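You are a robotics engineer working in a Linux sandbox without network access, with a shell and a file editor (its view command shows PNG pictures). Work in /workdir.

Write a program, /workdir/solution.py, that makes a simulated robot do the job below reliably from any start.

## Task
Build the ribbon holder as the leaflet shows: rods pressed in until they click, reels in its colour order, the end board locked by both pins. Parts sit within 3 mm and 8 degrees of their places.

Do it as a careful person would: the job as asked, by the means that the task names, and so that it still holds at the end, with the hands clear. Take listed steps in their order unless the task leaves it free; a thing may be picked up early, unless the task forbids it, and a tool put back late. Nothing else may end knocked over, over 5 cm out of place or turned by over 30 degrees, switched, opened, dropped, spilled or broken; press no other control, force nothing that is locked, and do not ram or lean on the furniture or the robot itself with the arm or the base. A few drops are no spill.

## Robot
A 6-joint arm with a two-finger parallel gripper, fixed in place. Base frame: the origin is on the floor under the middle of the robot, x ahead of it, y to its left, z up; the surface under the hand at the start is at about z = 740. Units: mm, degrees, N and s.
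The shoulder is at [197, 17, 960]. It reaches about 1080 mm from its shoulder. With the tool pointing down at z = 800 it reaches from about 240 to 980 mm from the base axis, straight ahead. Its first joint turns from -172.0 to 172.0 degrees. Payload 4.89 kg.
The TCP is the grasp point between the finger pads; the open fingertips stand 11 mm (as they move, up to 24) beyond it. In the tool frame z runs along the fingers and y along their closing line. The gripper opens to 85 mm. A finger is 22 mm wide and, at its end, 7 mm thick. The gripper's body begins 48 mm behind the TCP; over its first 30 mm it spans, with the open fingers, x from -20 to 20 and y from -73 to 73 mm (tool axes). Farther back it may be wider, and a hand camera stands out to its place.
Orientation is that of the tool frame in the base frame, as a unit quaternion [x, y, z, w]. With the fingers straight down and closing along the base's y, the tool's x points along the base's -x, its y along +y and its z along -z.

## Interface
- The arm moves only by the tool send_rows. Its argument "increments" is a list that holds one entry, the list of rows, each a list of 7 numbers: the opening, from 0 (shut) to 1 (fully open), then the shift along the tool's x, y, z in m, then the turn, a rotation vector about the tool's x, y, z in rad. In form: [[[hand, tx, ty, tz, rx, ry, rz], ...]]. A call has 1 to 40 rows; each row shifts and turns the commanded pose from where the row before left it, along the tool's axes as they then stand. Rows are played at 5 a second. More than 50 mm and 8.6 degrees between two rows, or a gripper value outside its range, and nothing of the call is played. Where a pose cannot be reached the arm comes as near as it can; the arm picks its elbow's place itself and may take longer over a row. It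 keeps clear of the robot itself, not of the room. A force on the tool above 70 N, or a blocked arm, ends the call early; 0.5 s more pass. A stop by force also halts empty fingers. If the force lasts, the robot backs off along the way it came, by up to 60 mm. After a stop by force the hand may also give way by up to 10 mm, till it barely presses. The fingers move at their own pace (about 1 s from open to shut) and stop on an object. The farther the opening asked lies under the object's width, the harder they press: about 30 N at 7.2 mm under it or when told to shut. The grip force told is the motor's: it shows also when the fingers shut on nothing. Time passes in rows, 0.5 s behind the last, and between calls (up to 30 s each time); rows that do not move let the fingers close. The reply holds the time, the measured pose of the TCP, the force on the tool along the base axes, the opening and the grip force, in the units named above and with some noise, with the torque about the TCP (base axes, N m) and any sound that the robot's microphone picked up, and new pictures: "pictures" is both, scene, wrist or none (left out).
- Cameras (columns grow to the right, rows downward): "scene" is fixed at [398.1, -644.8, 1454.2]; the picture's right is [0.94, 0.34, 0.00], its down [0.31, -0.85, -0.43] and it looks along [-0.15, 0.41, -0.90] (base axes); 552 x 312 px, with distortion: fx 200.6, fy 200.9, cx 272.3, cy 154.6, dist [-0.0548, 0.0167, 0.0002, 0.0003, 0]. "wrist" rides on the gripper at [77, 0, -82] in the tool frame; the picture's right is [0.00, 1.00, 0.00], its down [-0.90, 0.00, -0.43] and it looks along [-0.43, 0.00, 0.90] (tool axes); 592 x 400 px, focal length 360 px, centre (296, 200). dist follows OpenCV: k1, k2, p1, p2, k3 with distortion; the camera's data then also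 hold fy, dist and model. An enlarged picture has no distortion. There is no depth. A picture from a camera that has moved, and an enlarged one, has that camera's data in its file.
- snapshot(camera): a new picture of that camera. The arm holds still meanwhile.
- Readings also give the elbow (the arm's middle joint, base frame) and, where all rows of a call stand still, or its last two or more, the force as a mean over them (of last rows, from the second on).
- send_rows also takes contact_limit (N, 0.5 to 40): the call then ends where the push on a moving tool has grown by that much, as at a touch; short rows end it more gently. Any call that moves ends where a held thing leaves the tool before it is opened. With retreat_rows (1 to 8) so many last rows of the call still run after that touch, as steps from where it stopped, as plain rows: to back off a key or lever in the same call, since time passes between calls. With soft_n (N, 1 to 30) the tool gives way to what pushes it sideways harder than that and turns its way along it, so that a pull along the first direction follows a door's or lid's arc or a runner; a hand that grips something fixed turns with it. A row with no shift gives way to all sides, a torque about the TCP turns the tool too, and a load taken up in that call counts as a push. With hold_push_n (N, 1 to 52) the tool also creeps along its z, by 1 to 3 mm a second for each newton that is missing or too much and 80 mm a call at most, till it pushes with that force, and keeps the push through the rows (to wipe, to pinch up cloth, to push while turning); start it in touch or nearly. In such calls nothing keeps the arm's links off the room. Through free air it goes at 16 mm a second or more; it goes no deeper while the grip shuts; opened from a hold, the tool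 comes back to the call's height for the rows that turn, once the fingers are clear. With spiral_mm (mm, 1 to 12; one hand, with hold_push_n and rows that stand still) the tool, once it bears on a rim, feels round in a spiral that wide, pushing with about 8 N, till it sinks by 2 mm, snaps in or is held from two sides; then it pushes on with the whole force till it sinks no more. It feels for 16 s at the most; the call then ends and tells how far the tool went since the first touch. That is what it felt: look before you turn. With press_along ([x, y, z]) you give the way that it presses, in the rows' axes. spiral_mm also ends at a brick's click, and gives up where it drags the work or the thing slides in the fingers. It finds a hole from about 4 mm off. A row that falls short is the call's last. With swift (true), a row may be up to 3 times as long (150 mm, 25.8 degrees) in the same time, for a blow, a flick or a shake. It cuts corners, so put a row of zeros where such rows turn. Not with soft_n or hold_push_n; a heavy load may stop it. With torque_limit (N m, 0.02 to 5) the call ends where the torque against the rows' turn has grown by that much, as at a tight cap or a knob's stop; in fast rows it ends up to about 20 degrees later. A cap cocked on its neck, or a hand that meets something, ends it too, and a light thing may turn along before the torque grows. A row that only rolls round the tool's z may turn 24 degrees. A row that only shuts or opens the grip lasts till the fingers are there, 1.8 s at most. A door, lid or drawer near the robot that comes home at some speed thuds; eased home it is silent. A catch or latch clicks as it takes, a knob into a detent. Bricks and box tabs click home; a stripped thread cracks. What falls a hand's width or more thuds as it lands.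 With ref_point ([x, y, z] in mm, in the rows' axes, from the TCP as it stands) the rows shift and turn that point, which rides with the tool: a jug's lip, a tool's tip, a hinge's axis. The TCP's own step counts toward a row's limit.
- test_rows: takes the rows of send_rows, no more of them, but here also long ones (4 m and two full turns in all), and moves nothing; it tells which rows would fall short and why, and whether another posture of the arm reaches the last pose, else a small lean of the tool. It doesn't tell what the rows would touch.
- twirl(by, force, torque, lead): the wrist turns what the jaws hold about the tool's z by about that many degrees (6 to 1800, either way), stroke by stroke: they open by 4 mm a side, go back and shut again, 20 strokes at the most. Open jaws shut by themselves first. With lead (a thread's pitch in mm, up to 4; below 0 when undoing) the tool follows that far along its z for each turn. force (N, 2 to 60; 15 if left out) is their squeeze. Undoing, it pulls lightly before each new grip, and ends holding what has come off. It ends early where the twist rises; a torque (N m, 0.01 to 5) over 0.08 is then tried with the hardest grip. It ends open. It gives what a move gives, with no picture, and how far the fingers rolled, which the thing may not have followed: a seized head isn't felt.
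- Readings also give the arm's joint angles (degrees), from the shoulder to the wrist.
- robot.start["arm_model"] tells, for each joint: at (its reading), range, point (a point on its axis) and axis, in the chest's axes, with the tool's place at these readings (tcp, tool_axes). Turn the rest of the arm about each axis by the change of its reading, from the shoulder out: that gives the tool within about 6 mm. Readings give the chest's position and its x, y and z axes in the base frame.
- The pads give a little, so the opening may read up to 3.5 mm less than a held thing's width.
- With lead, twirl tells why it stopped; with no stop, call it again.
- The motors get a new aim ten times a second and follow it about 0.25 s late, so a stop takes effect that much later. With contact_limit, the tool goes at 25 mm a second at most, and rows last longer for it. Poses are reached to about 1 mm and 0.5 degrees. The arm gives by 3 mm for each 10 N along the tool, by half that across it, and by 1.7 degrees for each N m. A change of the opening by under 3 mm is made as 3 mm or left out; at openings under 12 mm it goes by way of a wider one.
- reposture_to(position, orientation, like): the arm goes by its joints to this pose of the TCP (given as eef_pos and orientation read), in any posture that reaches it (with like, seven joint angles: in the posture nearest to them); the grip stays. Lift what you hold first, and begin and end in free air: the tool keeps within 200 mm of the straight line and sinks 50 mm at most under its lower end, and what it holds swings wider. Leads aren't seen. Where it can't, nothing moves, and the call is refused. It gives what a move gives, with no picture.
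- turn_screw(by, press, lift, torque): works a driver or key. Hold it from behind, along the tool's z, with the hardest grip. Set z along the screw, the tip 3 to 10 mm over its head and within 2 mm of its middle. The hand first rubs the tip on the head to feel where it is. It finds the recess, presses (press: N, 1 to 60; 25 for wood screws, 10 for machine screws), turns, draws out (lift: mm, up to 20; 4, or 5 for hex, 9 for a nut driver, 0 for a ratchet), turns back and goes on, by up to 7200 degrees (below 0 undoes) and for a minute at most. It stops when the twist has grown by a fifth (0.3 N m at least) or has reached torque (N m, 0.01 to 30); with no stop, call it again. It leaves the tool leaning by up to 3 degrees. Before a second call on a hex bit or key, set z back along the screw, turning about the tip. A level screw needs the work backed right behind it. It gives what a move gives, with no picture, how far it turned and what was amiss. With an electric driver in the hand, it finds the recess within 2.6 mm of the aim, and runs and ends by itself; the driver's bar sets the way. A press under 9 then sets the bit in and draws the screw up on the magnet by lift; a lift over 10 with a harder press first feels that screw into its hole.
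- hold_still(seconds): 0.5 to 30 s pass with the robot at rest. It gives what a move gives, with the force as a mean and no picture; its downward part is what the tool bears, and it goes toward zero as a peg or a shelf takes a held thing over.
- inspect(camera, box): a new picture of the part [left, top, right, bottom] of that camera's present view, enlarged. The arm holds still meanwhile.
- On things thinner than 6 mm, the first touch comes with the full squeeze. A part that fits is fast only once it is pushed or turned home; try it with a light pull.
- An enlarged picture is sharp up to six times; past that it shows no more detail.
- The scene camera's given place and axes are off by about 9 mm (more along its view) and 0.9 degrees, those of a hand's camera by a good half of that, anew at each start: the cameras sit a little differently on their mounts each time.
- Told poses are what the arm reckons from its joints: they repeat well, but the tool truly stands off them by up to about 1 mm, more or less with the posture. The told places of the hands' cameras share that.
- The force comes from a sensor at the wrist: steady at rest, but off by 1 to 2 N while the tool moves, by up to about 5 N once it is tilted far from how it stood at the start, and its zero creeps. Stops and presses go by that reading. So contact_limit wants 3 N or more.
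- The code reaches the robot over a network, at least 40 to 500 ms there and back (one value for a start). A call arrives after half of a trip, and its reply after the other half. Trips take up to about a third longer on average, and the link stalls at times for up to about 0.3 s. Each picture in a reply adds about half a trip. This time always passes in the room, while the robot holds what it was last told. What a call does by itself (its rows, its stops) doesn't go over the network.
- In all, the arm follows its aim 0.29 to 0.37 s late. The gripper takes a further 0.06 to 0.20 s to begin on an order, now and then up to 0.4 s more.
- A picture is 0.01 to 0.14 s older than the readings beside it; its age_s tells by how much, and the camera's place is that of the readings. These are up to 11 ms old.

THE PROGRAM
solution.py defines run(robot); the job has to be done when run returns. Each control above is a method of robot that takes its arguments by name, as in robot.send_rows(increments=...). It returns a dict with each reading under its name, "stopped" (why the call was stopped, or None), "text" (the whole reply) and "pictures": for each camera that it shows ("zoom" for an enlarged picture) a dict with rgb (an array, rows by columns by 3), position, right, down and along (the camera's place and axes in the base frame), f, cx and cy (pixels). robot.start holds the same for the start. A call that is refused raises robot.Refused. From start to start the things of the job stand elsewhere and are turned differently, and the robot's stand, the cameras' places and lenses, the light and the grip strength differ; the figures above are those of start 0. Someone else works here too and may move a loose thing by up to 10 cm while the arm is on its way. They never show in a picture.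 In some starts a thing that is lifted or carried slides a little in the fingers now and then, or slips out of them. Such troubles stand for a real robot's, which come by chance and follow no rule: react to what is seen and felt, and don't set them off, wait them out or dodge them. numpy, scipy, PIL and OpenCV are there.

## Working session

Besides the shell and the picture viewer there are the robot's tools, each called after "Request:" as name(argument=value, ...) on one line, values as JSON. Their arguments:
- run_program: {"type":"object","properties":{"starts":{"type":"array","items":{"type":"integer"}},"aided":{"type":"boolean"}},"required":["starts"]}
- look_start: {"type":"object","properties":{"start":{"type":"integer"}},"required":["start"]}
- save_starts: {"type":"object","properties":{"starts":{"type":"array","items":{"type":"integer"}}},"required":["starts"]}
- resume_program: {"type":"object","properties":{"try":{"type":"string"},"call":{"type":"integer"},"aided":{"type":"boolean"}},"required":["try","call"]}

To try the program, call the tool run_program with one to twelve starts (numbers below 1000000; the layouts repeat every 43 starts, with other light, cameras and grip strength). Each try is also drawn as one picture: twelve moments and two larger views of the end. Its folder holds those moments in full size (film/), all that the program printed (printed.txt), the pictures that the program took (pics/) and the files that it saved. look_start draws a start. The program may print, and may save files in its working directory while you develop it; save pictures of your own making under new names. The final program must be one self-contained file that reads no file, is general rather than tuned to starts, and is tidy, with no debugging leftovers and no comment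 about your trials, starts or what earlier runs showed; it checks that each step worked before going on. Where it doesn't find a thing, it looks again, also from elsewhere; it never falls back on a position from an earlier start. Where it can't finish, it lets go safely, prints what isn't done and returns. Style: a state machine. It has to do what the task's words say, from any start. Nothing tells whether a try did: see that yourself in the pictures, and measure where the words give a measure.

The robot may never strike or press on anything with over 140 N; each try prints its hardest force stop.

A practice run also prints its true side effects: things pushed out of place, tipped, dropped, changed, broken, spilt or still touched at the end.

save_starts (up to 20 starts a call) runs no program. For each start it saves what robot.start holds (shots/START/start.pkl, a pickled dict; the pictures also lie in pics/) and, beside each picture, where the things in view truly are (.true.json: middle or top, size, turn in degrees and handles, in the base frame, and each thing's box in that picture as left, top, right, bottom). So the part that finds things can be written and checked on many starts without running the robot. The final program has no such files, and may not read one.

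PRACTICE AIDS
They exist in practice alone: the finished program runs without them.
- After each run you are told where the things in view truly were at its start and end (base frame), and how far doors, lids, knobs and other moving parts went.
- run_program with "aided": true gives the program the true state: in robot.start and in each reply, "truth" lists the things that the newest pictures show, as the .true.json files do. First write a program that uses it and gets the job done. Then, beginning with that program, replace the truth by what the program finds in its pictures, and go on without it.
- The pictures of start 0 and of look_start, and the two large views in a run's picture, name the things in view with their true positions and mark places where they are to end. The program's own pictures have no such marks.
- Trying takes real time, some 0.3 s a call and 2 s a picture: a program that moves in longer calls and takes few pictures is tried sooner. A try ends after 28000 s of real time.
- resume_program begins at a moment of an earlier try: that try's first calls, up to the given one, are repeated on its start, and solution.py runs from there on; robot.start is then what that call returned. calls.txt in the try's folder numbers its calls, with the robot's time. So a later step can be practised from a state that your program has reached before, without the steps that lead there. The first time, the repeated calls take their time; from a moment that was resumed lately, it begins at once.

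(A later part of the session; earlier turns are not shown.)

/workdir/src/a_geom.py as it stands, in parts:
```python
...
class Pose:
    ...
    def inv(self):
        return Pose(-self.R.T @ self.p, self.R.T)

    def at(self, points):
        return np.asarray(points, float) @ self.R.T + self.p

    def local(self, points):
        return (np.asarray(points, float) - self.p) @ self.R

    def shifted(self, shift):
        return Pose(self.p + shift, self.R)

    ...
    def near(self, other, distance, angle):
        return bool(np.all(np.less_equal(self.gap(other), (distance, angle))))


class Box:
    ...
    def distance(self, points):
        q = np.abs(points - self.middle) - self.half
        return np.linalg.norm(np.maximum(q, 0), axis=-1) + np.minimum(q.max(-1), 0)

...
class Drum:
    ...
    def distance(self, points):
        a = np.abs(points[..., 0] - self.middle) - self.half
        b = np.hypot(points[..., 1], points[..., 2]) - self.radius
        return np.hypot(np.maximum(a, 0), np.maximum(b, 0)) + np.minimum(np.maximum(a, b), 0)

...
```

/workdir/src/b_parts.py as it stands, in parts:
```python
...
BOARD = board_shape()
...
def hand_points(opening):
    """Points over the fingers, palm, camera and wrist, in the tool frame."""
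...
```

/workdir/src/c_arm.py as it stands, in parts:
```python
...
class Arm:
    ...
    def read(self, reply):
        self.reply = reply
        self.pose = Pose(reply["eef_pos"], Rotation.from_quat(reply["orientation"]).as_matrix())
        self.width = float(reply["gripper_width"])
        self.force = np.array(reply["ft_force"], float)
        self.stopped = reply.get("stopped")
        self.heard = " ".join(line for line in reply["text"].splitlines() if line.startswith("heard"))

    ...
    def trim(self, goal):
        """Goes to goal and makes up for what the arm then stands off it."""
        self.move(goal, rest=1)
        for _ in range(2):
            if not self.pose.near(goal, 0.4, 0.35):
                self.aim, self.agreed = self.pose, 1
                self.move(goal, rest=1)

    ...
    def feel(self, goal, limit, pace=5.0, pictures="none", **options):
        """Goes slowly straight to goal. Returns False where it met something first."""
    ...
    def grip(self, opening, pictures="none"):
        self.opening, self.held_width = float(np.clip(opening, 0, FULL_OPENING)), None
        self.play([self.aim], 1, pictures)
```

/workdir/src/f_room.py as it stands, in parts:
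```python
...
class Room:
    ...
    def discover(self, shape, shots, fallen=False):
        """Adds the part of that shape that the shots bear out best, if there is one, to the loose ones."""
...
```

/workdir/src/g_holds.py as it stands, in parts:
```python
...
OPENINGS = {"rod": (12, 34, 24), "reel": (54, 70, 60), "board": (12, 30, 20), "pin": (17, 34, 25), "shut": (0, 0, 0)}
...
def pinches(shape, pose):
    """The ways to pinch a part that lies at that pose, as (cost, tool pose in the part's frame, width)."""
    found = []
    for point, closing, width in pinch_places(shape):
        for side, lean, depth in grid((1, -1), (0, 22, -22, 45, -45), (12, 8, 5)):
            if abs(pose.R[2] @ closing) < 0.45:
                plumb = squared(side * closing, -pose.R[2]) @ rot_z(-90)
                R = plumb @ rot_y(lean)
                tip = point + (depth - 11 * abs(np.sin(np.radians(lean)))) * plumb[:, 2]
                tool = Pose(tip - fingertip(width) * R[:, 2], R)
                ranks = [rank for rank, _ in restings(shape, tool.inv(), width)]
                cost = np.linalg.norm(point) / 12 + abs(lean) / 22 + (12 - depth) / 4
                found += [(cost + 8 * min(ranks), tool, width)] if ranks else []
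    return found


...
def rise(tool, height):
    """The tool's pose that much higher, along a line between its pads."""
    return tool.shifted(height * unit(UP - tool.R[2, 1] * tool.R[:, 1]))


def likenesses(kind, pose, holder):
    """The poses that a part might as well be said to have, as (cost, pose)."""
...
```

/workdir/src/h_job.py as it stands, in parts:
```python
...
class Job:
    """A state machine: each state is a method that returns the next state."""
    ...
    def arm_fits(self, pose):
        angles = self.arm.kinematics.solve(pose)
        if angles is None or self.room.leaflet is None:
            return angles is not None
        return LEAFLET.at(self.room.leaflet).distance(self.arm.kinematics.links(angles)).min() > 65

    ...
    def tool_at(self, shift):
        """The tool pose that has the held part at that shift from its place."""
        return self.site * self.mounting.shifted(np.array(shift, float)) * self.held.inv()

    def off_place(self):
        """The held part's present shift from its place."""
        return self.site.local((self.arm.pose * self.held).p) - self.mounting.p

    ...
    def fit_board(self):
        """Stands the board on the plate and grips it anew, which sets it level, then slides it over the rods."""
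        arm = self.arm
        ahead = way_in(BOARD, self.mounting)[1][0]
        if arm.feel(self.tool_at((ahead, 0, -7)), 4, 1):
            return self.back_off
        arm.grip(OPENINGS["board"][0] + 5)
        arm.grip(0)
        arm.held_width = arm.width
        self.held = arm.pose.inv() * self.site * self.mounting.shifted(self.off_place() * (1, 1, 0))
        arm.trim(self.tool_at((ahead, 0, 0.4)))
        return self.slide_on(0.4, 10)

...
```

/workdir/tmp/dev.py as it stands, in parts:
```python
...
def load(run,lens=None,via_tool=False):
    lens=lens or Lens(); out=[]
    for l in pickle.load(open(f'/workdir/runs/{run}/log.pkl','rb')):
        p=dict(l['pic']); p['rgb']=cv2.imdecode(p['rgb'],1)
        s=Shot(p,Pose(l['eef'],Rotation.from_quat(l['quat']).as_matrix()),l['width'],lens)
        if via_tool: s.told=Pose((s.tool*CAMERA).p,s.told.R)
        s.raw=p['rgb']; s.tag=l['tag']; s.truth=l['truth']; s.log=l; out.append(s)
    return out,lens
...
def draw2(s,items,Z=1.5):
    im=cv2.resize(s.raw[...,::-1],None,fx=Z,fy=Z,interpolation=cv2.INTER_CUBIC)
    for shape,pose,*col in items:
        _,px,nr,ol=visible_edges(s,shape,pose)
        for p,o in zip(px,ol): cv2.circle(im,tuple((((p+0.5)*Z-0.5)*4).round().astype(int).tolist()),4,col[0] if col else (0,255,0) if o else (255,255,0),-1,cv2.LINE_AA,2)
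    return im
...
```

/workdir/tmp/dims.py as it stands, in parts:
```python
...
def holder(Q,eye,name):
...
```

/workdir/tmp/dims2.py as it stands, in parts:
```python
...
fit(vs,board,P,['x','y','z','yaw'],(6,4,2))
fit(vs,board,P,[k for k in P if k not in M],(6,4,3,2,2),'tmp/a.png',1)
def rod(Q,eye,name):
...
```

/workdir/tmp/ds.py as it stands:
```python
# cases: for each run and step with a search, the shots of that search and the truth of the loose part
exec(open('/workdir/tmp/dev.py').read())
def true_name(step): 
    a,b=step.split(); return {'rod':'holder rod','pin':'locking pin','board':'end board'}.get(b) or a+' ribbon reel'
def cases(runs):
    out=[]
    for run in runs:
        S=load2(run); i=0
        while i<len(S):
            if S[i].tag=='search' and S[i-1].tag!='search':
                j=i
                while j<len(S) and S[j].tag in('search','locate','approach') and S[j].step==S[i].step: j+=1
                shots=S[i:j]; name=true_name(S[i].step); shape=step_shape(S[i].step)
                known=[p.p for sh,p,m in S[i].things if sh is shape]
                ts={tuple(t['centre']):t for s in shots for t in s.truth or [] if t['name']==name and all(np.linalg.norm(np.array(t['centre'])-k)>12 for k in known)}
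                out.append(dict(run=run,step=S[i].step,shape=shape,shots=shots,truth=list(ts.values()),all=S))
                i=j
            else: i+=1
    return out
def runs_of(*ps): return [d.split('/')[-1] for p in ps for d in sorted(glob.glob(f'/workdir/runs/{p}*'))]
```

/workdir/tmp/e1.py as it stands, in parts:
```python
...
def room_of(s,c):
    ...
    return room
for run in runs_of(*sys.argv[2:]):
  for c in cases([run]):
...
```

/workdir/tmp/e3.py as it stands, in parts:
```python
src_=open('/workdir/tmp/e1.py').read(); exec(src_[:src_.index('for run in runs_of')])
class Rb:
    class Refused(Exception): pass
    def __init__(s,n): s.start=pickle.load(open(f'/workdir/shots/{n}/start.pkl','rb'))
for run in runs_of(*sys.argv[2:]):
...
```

```bash
cd /workdir && cat > tmp/x2.py <<'E'
src_=open('/workdir/tmp/e1.py').read(); exec(src_[:src_.index('for run in runs_of')])
class Rb:
    class Refused(Exception): pass
    def __init__(s,n): s.start=pickle.load(open(f'/workdir/shots/{n}/start.pkl','rb'))
run='025_start29'
for c in cases([run]):
    if c['shape'].kind!='board': continue
    shots=[s for s in c['shots'] if s.tag=='search'][:3]
    room=room_of(shots[0],c)
    th=room.discover(c['shape'],shots,True)
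    print(room.holder.local(th.pose.p), th.pose.R.T@room.holder.R, room.holder.local(room.rest.p))
    for t in room.loose+room.mounted: print(t.shape.kind, room.holder.local(t.pose.p))
    cv2.imwrite('tmp/a.png',np.vstack([np.hstack([draw2(s,[(BOARD,th.pose)],1.2) for s in shots[:2]]),np.hstack([draw2(s,[(BOARD,th.pose)],1.2) for s in (shots[2],c['shots'][-1])])]))
    job=Job(Rb(29)); job.room=room; job.thing=th; job.step=[s for s in job.steps if s.name==c['step']][0]
    bodies=room.bodies(th)
    for a,pose in likenesses('board',th.pose,room.holder)[:1]:
        for cost,tool,w in pinches(BOARD,pose):
            t=pose*tool
            spread=np.concatenate([rise(t,h).at(hand_points(85)) for h in (0,12,28,48)])
            sw=np.r_[t.at(hand_points(w)),spread]
            print(round(cost,1),w,room.holder.local(t.p),t.R[:,2]@room.holder.R,'z',round(sw[:,2].min()-740,1),[round(b.distance(sw).min()) for b in bodies if b.distance(sw).min()<3],round(BOARD.at(pose).distance(spread).min(),1),job.arm_fits(t))
E
OMP_NUM_THREADS=1 python3 tmp/x2.py board; cat tmp/e1.py
```

```text
[242.4  22.7   5.7] [[-0. -0.  1.]
 [ 1.  0.  0.]
 [-0.  1.  0.]] [ 342.6 -107.9    0.5]
board [242.4  22.7   5.7]
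reel [-250.5  -48.7   36.2]
reel [-137.1   22.8   37.1]
reel [-107.9  -70.6   37.1]
reel [-254.9   41.    36.3]
reel [-179.2  -59.7   36.5]
pin [188.5  78.6  21.9]
pin [302.3 122.   22.1]
rod [55.5 38.  52. ]
rod [ 55.5 -38.   52. ]
reel [17.8 38.  52. ]
reel [ 13.5 -38.   52. ]
17.0 72 [242.4  22.7  13.5] [ 0.  0. -1.] z -3.2 [-7] 6.5 True
17.8 72 [242.4  22.7  16.5] [ 0.  0. -1.] z -0.2 [-4] 6.5 True
18.0 72 [248.4  22.8  16.5] [-0.4 -0.  -0.9] z -3.2 [-7] 6.5 True
18.8 72 [248.4  22.8  19.5] [-0.4 -0.  -0.9] z -0.2 [-4] 6.5 True
18.0 72 [236.5  22.6  16.5] [ 0.4  0.  -0.9] z -3.2 [-1, -3] 6.5 True
18.8 72 [236.5  22.6  19.5] [ 0.4  0.  -0.9] z -0.2 [2, -2] 6.5 True
10.0 72 [253.6  22.9  12.6] [-0.7 -0.  -0.7] z -7.2 [-7] 6.5 True
11.0 72 [253.6  22.9  16.6] [-0.7 -0.  -0.7] z -3.2 [-7] 6.5 True
11.8 72 [253.6  22.9  19.6] [-0.7 -0.  -0.7] z -0.2 [-5] 6.5 True
10.0 72 [231.2  22.6  12.6] [ 0.7  0.  -0.7] z -7.2 [-6, -2, -5, -2] 6.5 True
11.0 72 [231.2  22.6  16.6] [ 0.7  0.  -0.7] z -3.2 [-7, -2, -5, -2] 6.5 True
11.8 72 [231.2  22.6  19.6] [ 0.7  0.  -0.7] z -0.2 [-4, -2, -3, -1] 6.5 True
17.0 72 [242.4  22.7  13.5] [ 0.  0. -1.] z -3.2 [-7] 6.5 True
17.8 72 [242.4  22.7  16.5] [ 0.  0. -1.] z -0.2 [-4] 6.5 True
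18.0 72 [236.5  22.6  16.5] [ 0.4  0.  -0.9] z -3.2 [-3] 6.5 True
18.8 72 [236.5  22.6  19.5] [ 0.4  0.  -0.9] z -0.2 [-2] 6.5 True
18.0 72 [248.4  22.8  16.5] [-0.4 -0.  -0.9] z -3.2 [-7] 6.5 True
18.8 72 [248.4  22.8  19.5] [-0.4 -0.  -0.9] z -0.2 [-4] 6.5 True
10.0 72 [231.2  22.6  12.6] [ 0.7  0.  -0.7] z -7.2 [-2, -1, -2] 6.5 True
11.0 72 [231.2  22.6  16.6] [ 0.7  0.  -0.7] z -3.2 [-2, -5, -2] 6.5 True
11.8 72 [231.2  22.6  19.6] [ 0.7  0.  -0.7] z -0.2 [-2, -4, -1] 6.5 True
10.0 72 [253.6  22.9  12.6] [-0.7 -0.  -0.7] z -7.2 [-7] 6.5 True
11.0 72 [253.6  22.9  16.6] [-0.7 -0.  -0.7] z -3.2 [-7] 6.5 True
11.8 72 [253.6  22.9  19.6] [-0.7 -0.  -0.7] z -0.2 [-5] 6.5 True
18.5 72 [224.4  22.5  13.4] [ 0.  0. -1.] z -3.3 [2] 6.5 True
19.2 72 [224.4  22.5  16.4] [ 0.  0. -1.] z -0.3 [2] 6.5 True
19.5 72 [230.4  22.5  16.4] [-0.4 -0.  -0.9] z -3.3 [-2] 6.5 True
20.2 72 [230.4  22.5  19.4] [-0.4 -0.  -0.9] z -0.3 [-2] 6.5 True
19.5 72 [218.5  22.4  16.4] [ 0.4  0.  -0.9] z -3.3 [-1, -3] 6.5 True
20.2 72 [218.5  22.4  19.4] [ 0.4  0.  -0.9] z -0.3 [1, 0] 6.5 True
11.5 72 [235.6  22.6  12.6] [-0.7 -0.  -0.7] z -7.3 [-6] 6.5 True
12.5 72 [235.6  22.6  16.6] [-0.7 -0.  -0.7] z -3.3 [-4] 6.5 True
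13.3 72 [235.6  22.6  19.6] [-0.7 -0.  -0.7] z -0.3 [-3] 6.5 True
11.5 72 [213.2  22.3  12.6] [ 0.7  0.  -0.7] z -7.3 [-6, -3, -5] 6.5 True
12.5 72 [213.2  22.3  16.6] [ 0.7  0.  -0.7] z -3.3 [-7, -3, -5] 6.5 True
13.3 72 [213.2  22.3  19.6] [ 0.7  0.  -0.7] z -0.3 [-4, -3, -5] 6.5 True
18.5 72 [224.4  22.5  13.4] [ 0.  0. -1.] z -3.3 [2] 6.5 True
19.2 72 [224.4  22.5  16.4] [ 0.  0. -1.] z -0.3 [2] 6.5 True
19.5 72 [218.5  22.4  16.4] [ 0.4  0.  -0.9] z -3.3 [-1] 6.5 True
20.2 72 [218.5  22.4  19.4] [ 0.4  0.  -0.9] z -0.3 [1] 6.5 True
19.5 72 [230.4  22.5  16.4] [-0.4 -0.  -0.9] z -3.3 [-2] 6.5 True
20.2 72 [230.4  22.5  19.4] [-0.4 -0.  -0.9] z -0.3 [-2] 6.5 True
11.5 72 [213.2  22.3  12.6] [ 0.7  0.  -0.7] z -7.3 [-3, -2] 6.5 True
12.5 72 [213.2  22.3  16.6] [ 0.7  0.  -0.7] z -3.3 [-3, -5] 6.5 True
13.3 72 [213.2  22.3  19.6] [ 0.7  0.  -0.7] z -0.3 [-3, -4] 6.5 True
11.5 72 [235.6  22.6  12.6] [-0.7 -0.  -0.7] z -7.3 [-6] 6.5 True
12.5 72 [235.6  22.6  16.6] [-0.7 -0.  -0.7] z -3.3 [-4] 6.5 True
13.3 72 [235.6  22.6  19.6] [-0.7 -0.  -0.7] z -0.3 [-3] 6.5 True
18.5 72 [260.4  23.   13.6] [ 0.  0. -1.] z -3.2 [-7] 6.5 True
19.2 72 [260.4  22.9  16.6] [ 0.  0. -1.] z -0.2 [-4] 6.5 True
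19.5 72 [266.4  23.   16.5] [-0.4 -0.  -0.9] z -3.2 [-7] 6.5 True
20.2 72 [266.4  23.   19.5] [-0.4 -0.  -0.9] z -0.2 [-4] 6.5 True
19.5 72 [254.5  22.9  16.5] [ 0.4  0.  -0.9] z -3.2 [-7] 6.5 True
20.2 72 [254.5  22.9  19.5] [ 0.4  0.  -0.9] z -0.2 [-4] 6.5 True
11.5 72 [271.6  23.1  12.7] [-0.7 -0.  -0.7] z -7.2 [-7] 6.5 True
12.5 72 [271.6  23.1  16.7] [-0.7 -0.  -0.7] z -3.2 [-7] 6.5 True
13.3 72 [271.6  23.1  19.7] [-0.7 -0.  -0.7] z -0.2 [-5] 6.5 True
11.5 72 [249.2  22.8  12.7] [ 0.7  0.  -0.7] z -7.2 [-6, -4, -7] 6.5 True
12.5 72 [249.2  22.8  16.7] [ 0.7  0.  -0.7] z -3.2 [-7, -1, -7] 6.5 True
13.3 72 [249.2  22.8  19.7] [ 0.7  0.  -0.7] z -0.2 [-4, -2, -5] 6.5 True
18.5 72 [260.4  23.   13.6] [ 0.  0. -1.] z -3.2 [-7] 6.5 True
19.2 72 [260.4  22.9  16.6] [ 0.  0. -1.] z -0.2 [-4] 6.5 True
19.5 72 [254.5  22.9  16.5] [ 0.4  0.  -0.9] z -3.2 [-7] 6.5 True
20.2 72 [254.5  22.9  19.5] [ 0.4  0.  -0.9] z -0.2 [-4] 6.5 True
19.5 72 [266.4  23.   16.5] [-0.4 -0.  -0.9] z -3.2 [-7] 6.5 True
20.2 72 [266.4  23.   19.5] [-0.4 -0.  -0.9] z -0.2 [-4] 6.5 True
11.5 72 [249.2  22.8  12.7] [ 0.7  0.  -0.7] z -7.2 [-7] 6.5 True
12.5 72 [249.2  22.8  16.7] [ 0.7  0.  -0.7] z -3.2 [-7] 6.5 True
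13.3 72 [249.2  22.8  19.7] [ 0.7  0.  -0.7] z -0.2 [-5] 6.5 True
11.5 72 [271.6  23.1  12.7] [-0.7 -0.  -0.7] z -7.2 [-7] 6.5 True
12.5 72 [271.6  23.1  16.7] [-0.7 -0.  -0.7] z -3.2 [-7] 6.5 True
13.3 72 [271.6  23.1  19.7] [-0.7 -0.  -0.7] z -0.2 [-5] 6.5 True
20.0 72 [206.4  22.2  13.4] [ 0.  0. -1.] z -3.3 [-2] 6.5 True
20.8 72 [206.4  22.2  16.4] [ 0.  0. -1.] z -0.3 [-1] 6.5 True
21.0 72 [212.4  22.3  16.3] [-0.4 -0.  -0.9] z -3.3 [2] 6.5 True
21.8 72 [212.4  22.3  19.3] [-0.4 -0.  -0.9] z -0.3 [3] 6.5 True
21.0 72 [200.5  22.1  16.3] [ 0.4  0.  -0.9] z -3.3 [-7, -3] 6.5 True
21.8 72 [200.5  22.1  19.3] [ 0.4  0.  -0.9] z -0.3 [-7, 0] 6.5 True
13.0 72 [217.6  22.4  12.5] [-0.7 -0.  -0.7] z -7.3 [1] 6.5 True
14.0 72 [217.6  22.4  16.5] [-0.7 -0.  -0.7] z -3.3 [] 6.5 True
14.8 72 [217.6  22.4  19.5] [-0.7 -0.  -0.7] z -0.3 [] 6.5 True
13.0 72 [195.2  22.1  12.5] [ 0.7  0.  -0.7] z -7.3 [-6, -7, -4] 6.5 True
14.0 72 [195.2  22.1  16.5] [ 0.7  0.  -0.7] z -3.3 [-7, -7, -4] 6.5 True
14.8 72 [195.2  22.1  19.5] [ 0.7  0.  -0.7] z -0.3 [-4, -7, -4] 6.5 True
20.0 72 [206.4  22.2  13.4] [ 0.  0. -1.] z -3.3 [-2] 6.5 True
20.8 72 [206.4  22.2  16.4] [ 0.  0. -1.] z -0.3 [-1] 6.5 True
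21.0 72 [200.5  22.1  16.3] [ 0.4  0.  -0.9] z -3.3 [-7] 6.5 True
21.8 72 [200.5  22.1  19.3] [ 0.4  0.  -0.9] z -0.3 [-7] 6.5 True
21.0 72 [212.4  22.3  16.3] [-0.4 -0.  -0.9] z -3.3 [2] 6.5 True
21.8 72 [212.4  22.3  19.3] [-0.4 -0.  -0.9] z -0.3 [3] 6.5 True
13.0 72 [195.2  22.1  12.5] [ 0.7  0.  -0.7] z -7.3 [-7, -5] 6.5 True
14.0 72 [195.2  22.1  16.5] [ 0.7  0.  -0.7] z -3.3 [-7, -5] 6.5 True
14.8 72 [195.2  22.1  19.5] [ 0.7  0.  -0.7] z -0.3 [-7, -4] 6.5 True
13.0 72 [217.6  22.4  12.5] [-0.7 -0.  -0.7] z -7.3 [1] 6.5 True
14.0 72 [217.6  22.4  16.5] [-0.7 -0.  -0.7] z -3.3 [] 6.5 True
14.8 72 [217.6  22.4  19.5] [-0.7 -0.  -0.7] z -0.3 [] 6.5 True
20.0 72 [278.4  23.2  13.6] [ 0.  0. -1.] z -3.1 [-7] 6.5 True
20.8 72 [278.4  23.2  16.6] [ 0.  0. -1.] z -0.1 [-5] 6.5 True
21.0 72 [284.4  23.3  16.6] [-0.4 -0.  -0.9] z -3.1 [-7] 6.5 True
21.8 72 [284.4  23.3  19.6] [-0.4 -0.  -0.9] z -0.1 [-5] 6.5 True
21.0 72 [272.5  23.1  16.6] [ 0.4  0.  -0.9] z -3.1 [-7] 6.5 True
21.8 72 [272.5  23.1  19.6] [ 0.4  0.  -0.9] z -0.1 [-4] 6.5 True
13.0 72 [289.6  23.3  12.8] [-0.7 -0.  -0.7] z -7.1 [-7] 6.5 True
14.0 72 [289.6  23.3  16.8] [-0.7 -0.  -0.7] z -3.1 [-7] 6.5 True
14.8 72 [289.6  23.3  19.8] [-0.7 -0.  -0.7] z -0.1 [-5] 6.5 True
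13.0 72 [267.2  23.   12.8] [ 0.7  0.  -0.7] z -7.1 [-6, 3, -7] 6.5 True
14.0 72 [267.2  23.   16.8] [ 0.7  0.  -0.7] z -3.1 [-6, 2, -7] 6.5 True
14.8 72 [267.2  23.   19.8] [ 0.7  0.  -0.7] z -0.1 [-3, 0, -5] 6.5 True
20.0 72 [278.4  23.2  13.6] [ 0.  0. -1.] z -3.1 [-7] 6.5 True
20.8 72 [278.4  23.2  16.6] [ 0.  0. -1.] z -0.1 [-5] 6.5 True
21.0 72 [272.5  23.1  16.6] [ 0.4  0.  -0.9] z -3.1 [-7] 6.5 True
21.8 72 [272.5  23.1  19.6] [ 0.4  0.  -0.9] z -0.1 [-4] 6.5 True
21.0 72 [284.4  23.3  16.6] [-0.4 -0.  -0.9] z -3.1 [-7] 6.5 True
21.8 72 [284.4  23.3  19.6] [-0.4 -0.  -0.9] z -0.1 [-5] 6.5 True
13.0 72 [267.2  23.   12.8] [ 0.7  0.  -0.7] z -7.1 [-7] 6.5 True
14.0 72 [267.2  23.   16.8] [ 0.7  0.  -0.7] z -3.1 [-7] 6.5 True
14.8 72 [267.2  23.   19.8] [ 0.7  0.  -0.7] z -0.1 [-5] 6.5 True
13.0 72 [289.6  23.3  12.8] [-0.7 -0.  -0.7] z -7.1 [-7] 6.5 True
14.0 72 [289.6  23.3  16.8] [-0.7 -0.  -0.7] z -3.1 [-7] 6.5 True
14.8 72 [289.6  23.3  19.8] [-0.7 -0.  -0.7] z -0.1 [-5] 6.5 True
exec(open('/workdir/tmp/ds.py').read())
kinds=sys.argv[1].split(',')
def room_of(s,c):
    room=Room(s.H)
    for sh,p,m in s.things: (room.mounted if m else room.loose).append(Thing(sh,p))
    ts={t['name']:t for x in c['all'][:12] for t in x.truth}
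    if 'rod rest' in ts:
        t=ts['rod rest']; room.rest=Pose((*t['centre'][:2],740),rot_z(t['yaw']))
    room.leaflet=find_leaflet(c['all'][:2]+c['all'][7:10],s.H)
    r2=Room(s.H); r2.loose=[Thing(sh,p) for sh,p,m in c['all'][11].things]; r2.note_cradle(); room.cradle=r2.cradle; room.note_table(c['all'][:10])
    return room
for run in runs_of(*sys.argv[2:]):
  for c in cases([run]):
    if c['shape'].kind not in kinds: continue
    shots=[s for s in c['shots'] if s.tag=='search'][:3]
    room=room_of(shots[0],c); t0=time.process_time()
    th=room.discover(c['shape'],shots,True)
    msg='None'
    if th:
        t=min(c['truth'],key=lambda t:np.linalg.norm(t['centre']-th.pose.p)) if c['truth'] else None
        k=2 if c['shape'] is BOARD else 0
        tilt=np.degrees(np.arccos(th.pose.R[2,k]))
        if t and c['shape'].kind in('reel','rod') and abs(180-tilt-t['tilt'])<abs(tilt-t['tilt']): tilt=180-tilt
        o=room.bodies(th)
        msg=f"err {t and th.pose.p-t['centre']} tilt {tilt:.0f}/{t and t['tilt']} shares {[tuple(np.round(borne_out(s,c['shape'],th.pose,o),2).tolist()) for s in shots]}"
    print(c['run'],c['step'],len(shots),f'{time.process_time()-t0:.1f}s',msg, '' if th else [(t['centre'],t['tilt']) for t in c['truth']],flush=True)
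```

View /workdir/tmp/a.png

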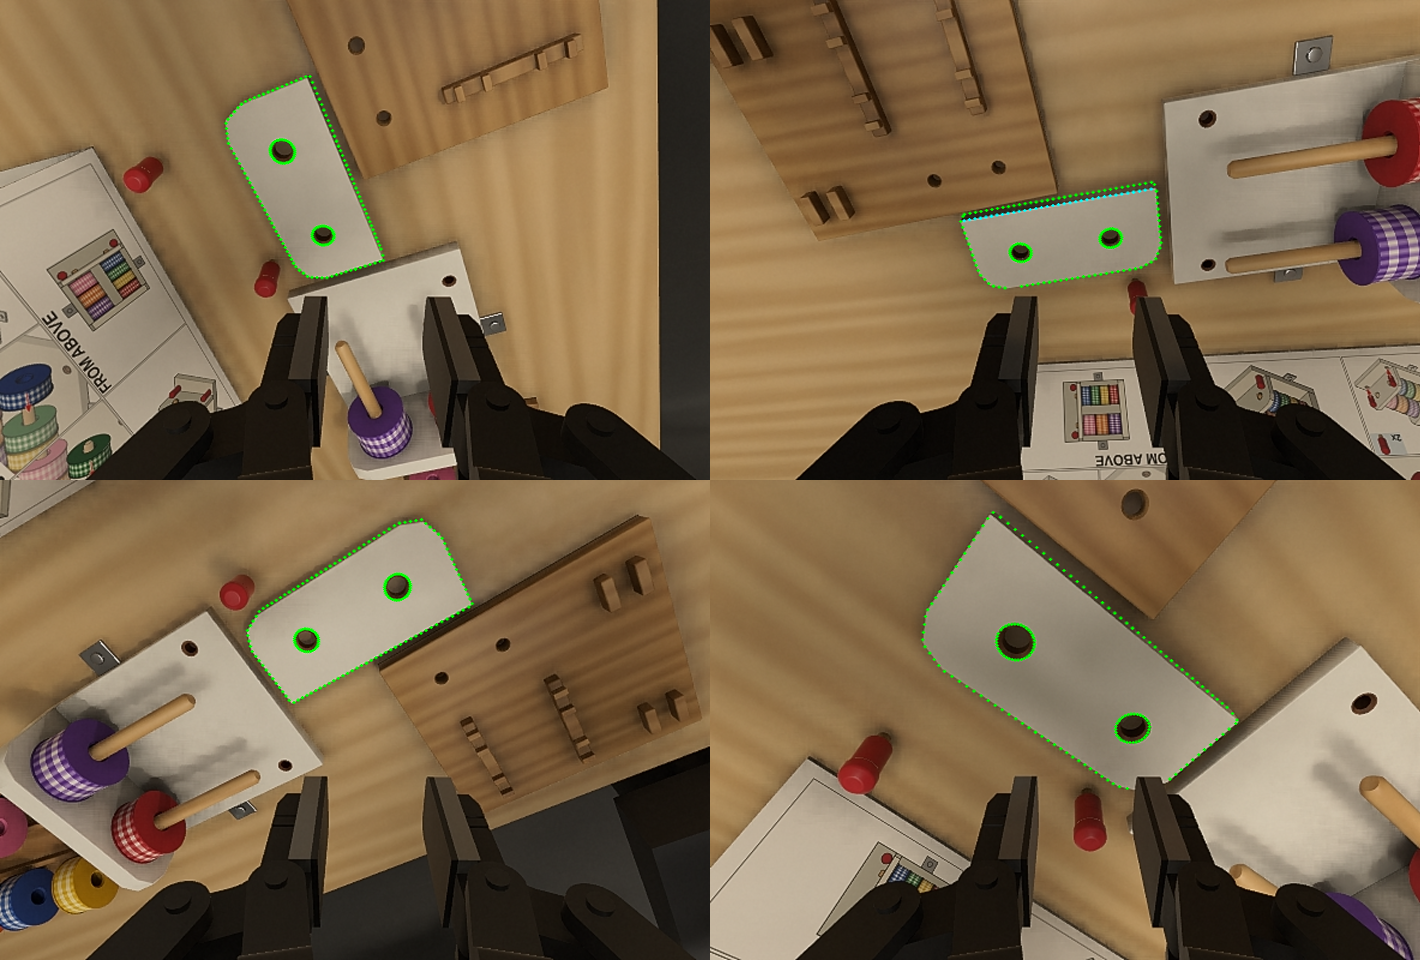

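```bash
cd /workdir && python3 - <<'E'
import re
p='src/g_holds.py'; s=open(p).read()
s=s.replace("(0, 22, -22, 45, -45), (12, 8, 5)):","(0, 22, -22, 45, -45), (12, 8, 5, 3)):")
open(p,'w').write(s)
p='src/h_job.py'; s=open(p).read()
old=s[s.index("        arm.grip(OPENINGS[\"board\"][0] + 5)"):s.index("        arm.trim(self.tool_at((ahead, 0, 0.4)))")]
new='''        standing = self.site * self.mounting.shifted(self.off_place() * (1, 1, 0))
        arm.grip(self.grasp.on + 5)
        if not arm.pose.near(standing * self.grasp.tool, 3, 3):
            arm.feel(standing * self.grasp.tool, 4, 3)
        arm.grip(0)
        self.held, arm.held_width = arm.pose.inv() * standing, arm.width
'''
s=s.replace(old,new)
open(p,'w').write(s)
E
OMP_NUM_THREADS=1 python3 tmp/e3.py board 025 028; ./build.sh tmp/tail.py
```

```text
025_start28 end board at [223.    6.6  36.4] up [ 0.  0. 10.] 0.0s mount 12/30 z [  0.  -0. -10.]
025_start29 end board at [242.4  22.7   5.7] up [10.  0. -0.] 0.2s pinch 72/85 z [-7.1 -0.1 -7.1] -> [420.   89.8  78. ] up [0. 1. 0.] then True
025_start31 end board at [227.8  -9.4  35.8] up [-0. -0. 10.] 0.0s mount 12/30 z [ -0.   0. -10.]
025_start34 end board at [223.4  -2.7  35.3] up [-0.  0. 10.] 0.0s mount 12/30 z [  0.  -0. -10.]
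025_start35 end board at [292.2 -31.7  36.6] up [10. -0.  0.] 0.1s pinch 72/85 z [-7.   0.6 -7.1] -> [ 220.  -150.3   78. ] up [ 0. -1.  0.] then True
028_start30 end board at [132.7  -3.1  50. ] up [ 2.4 -0.   9.7] 0.0s mount 12/30 z [ 2.3 -0.6 -9.7]
```

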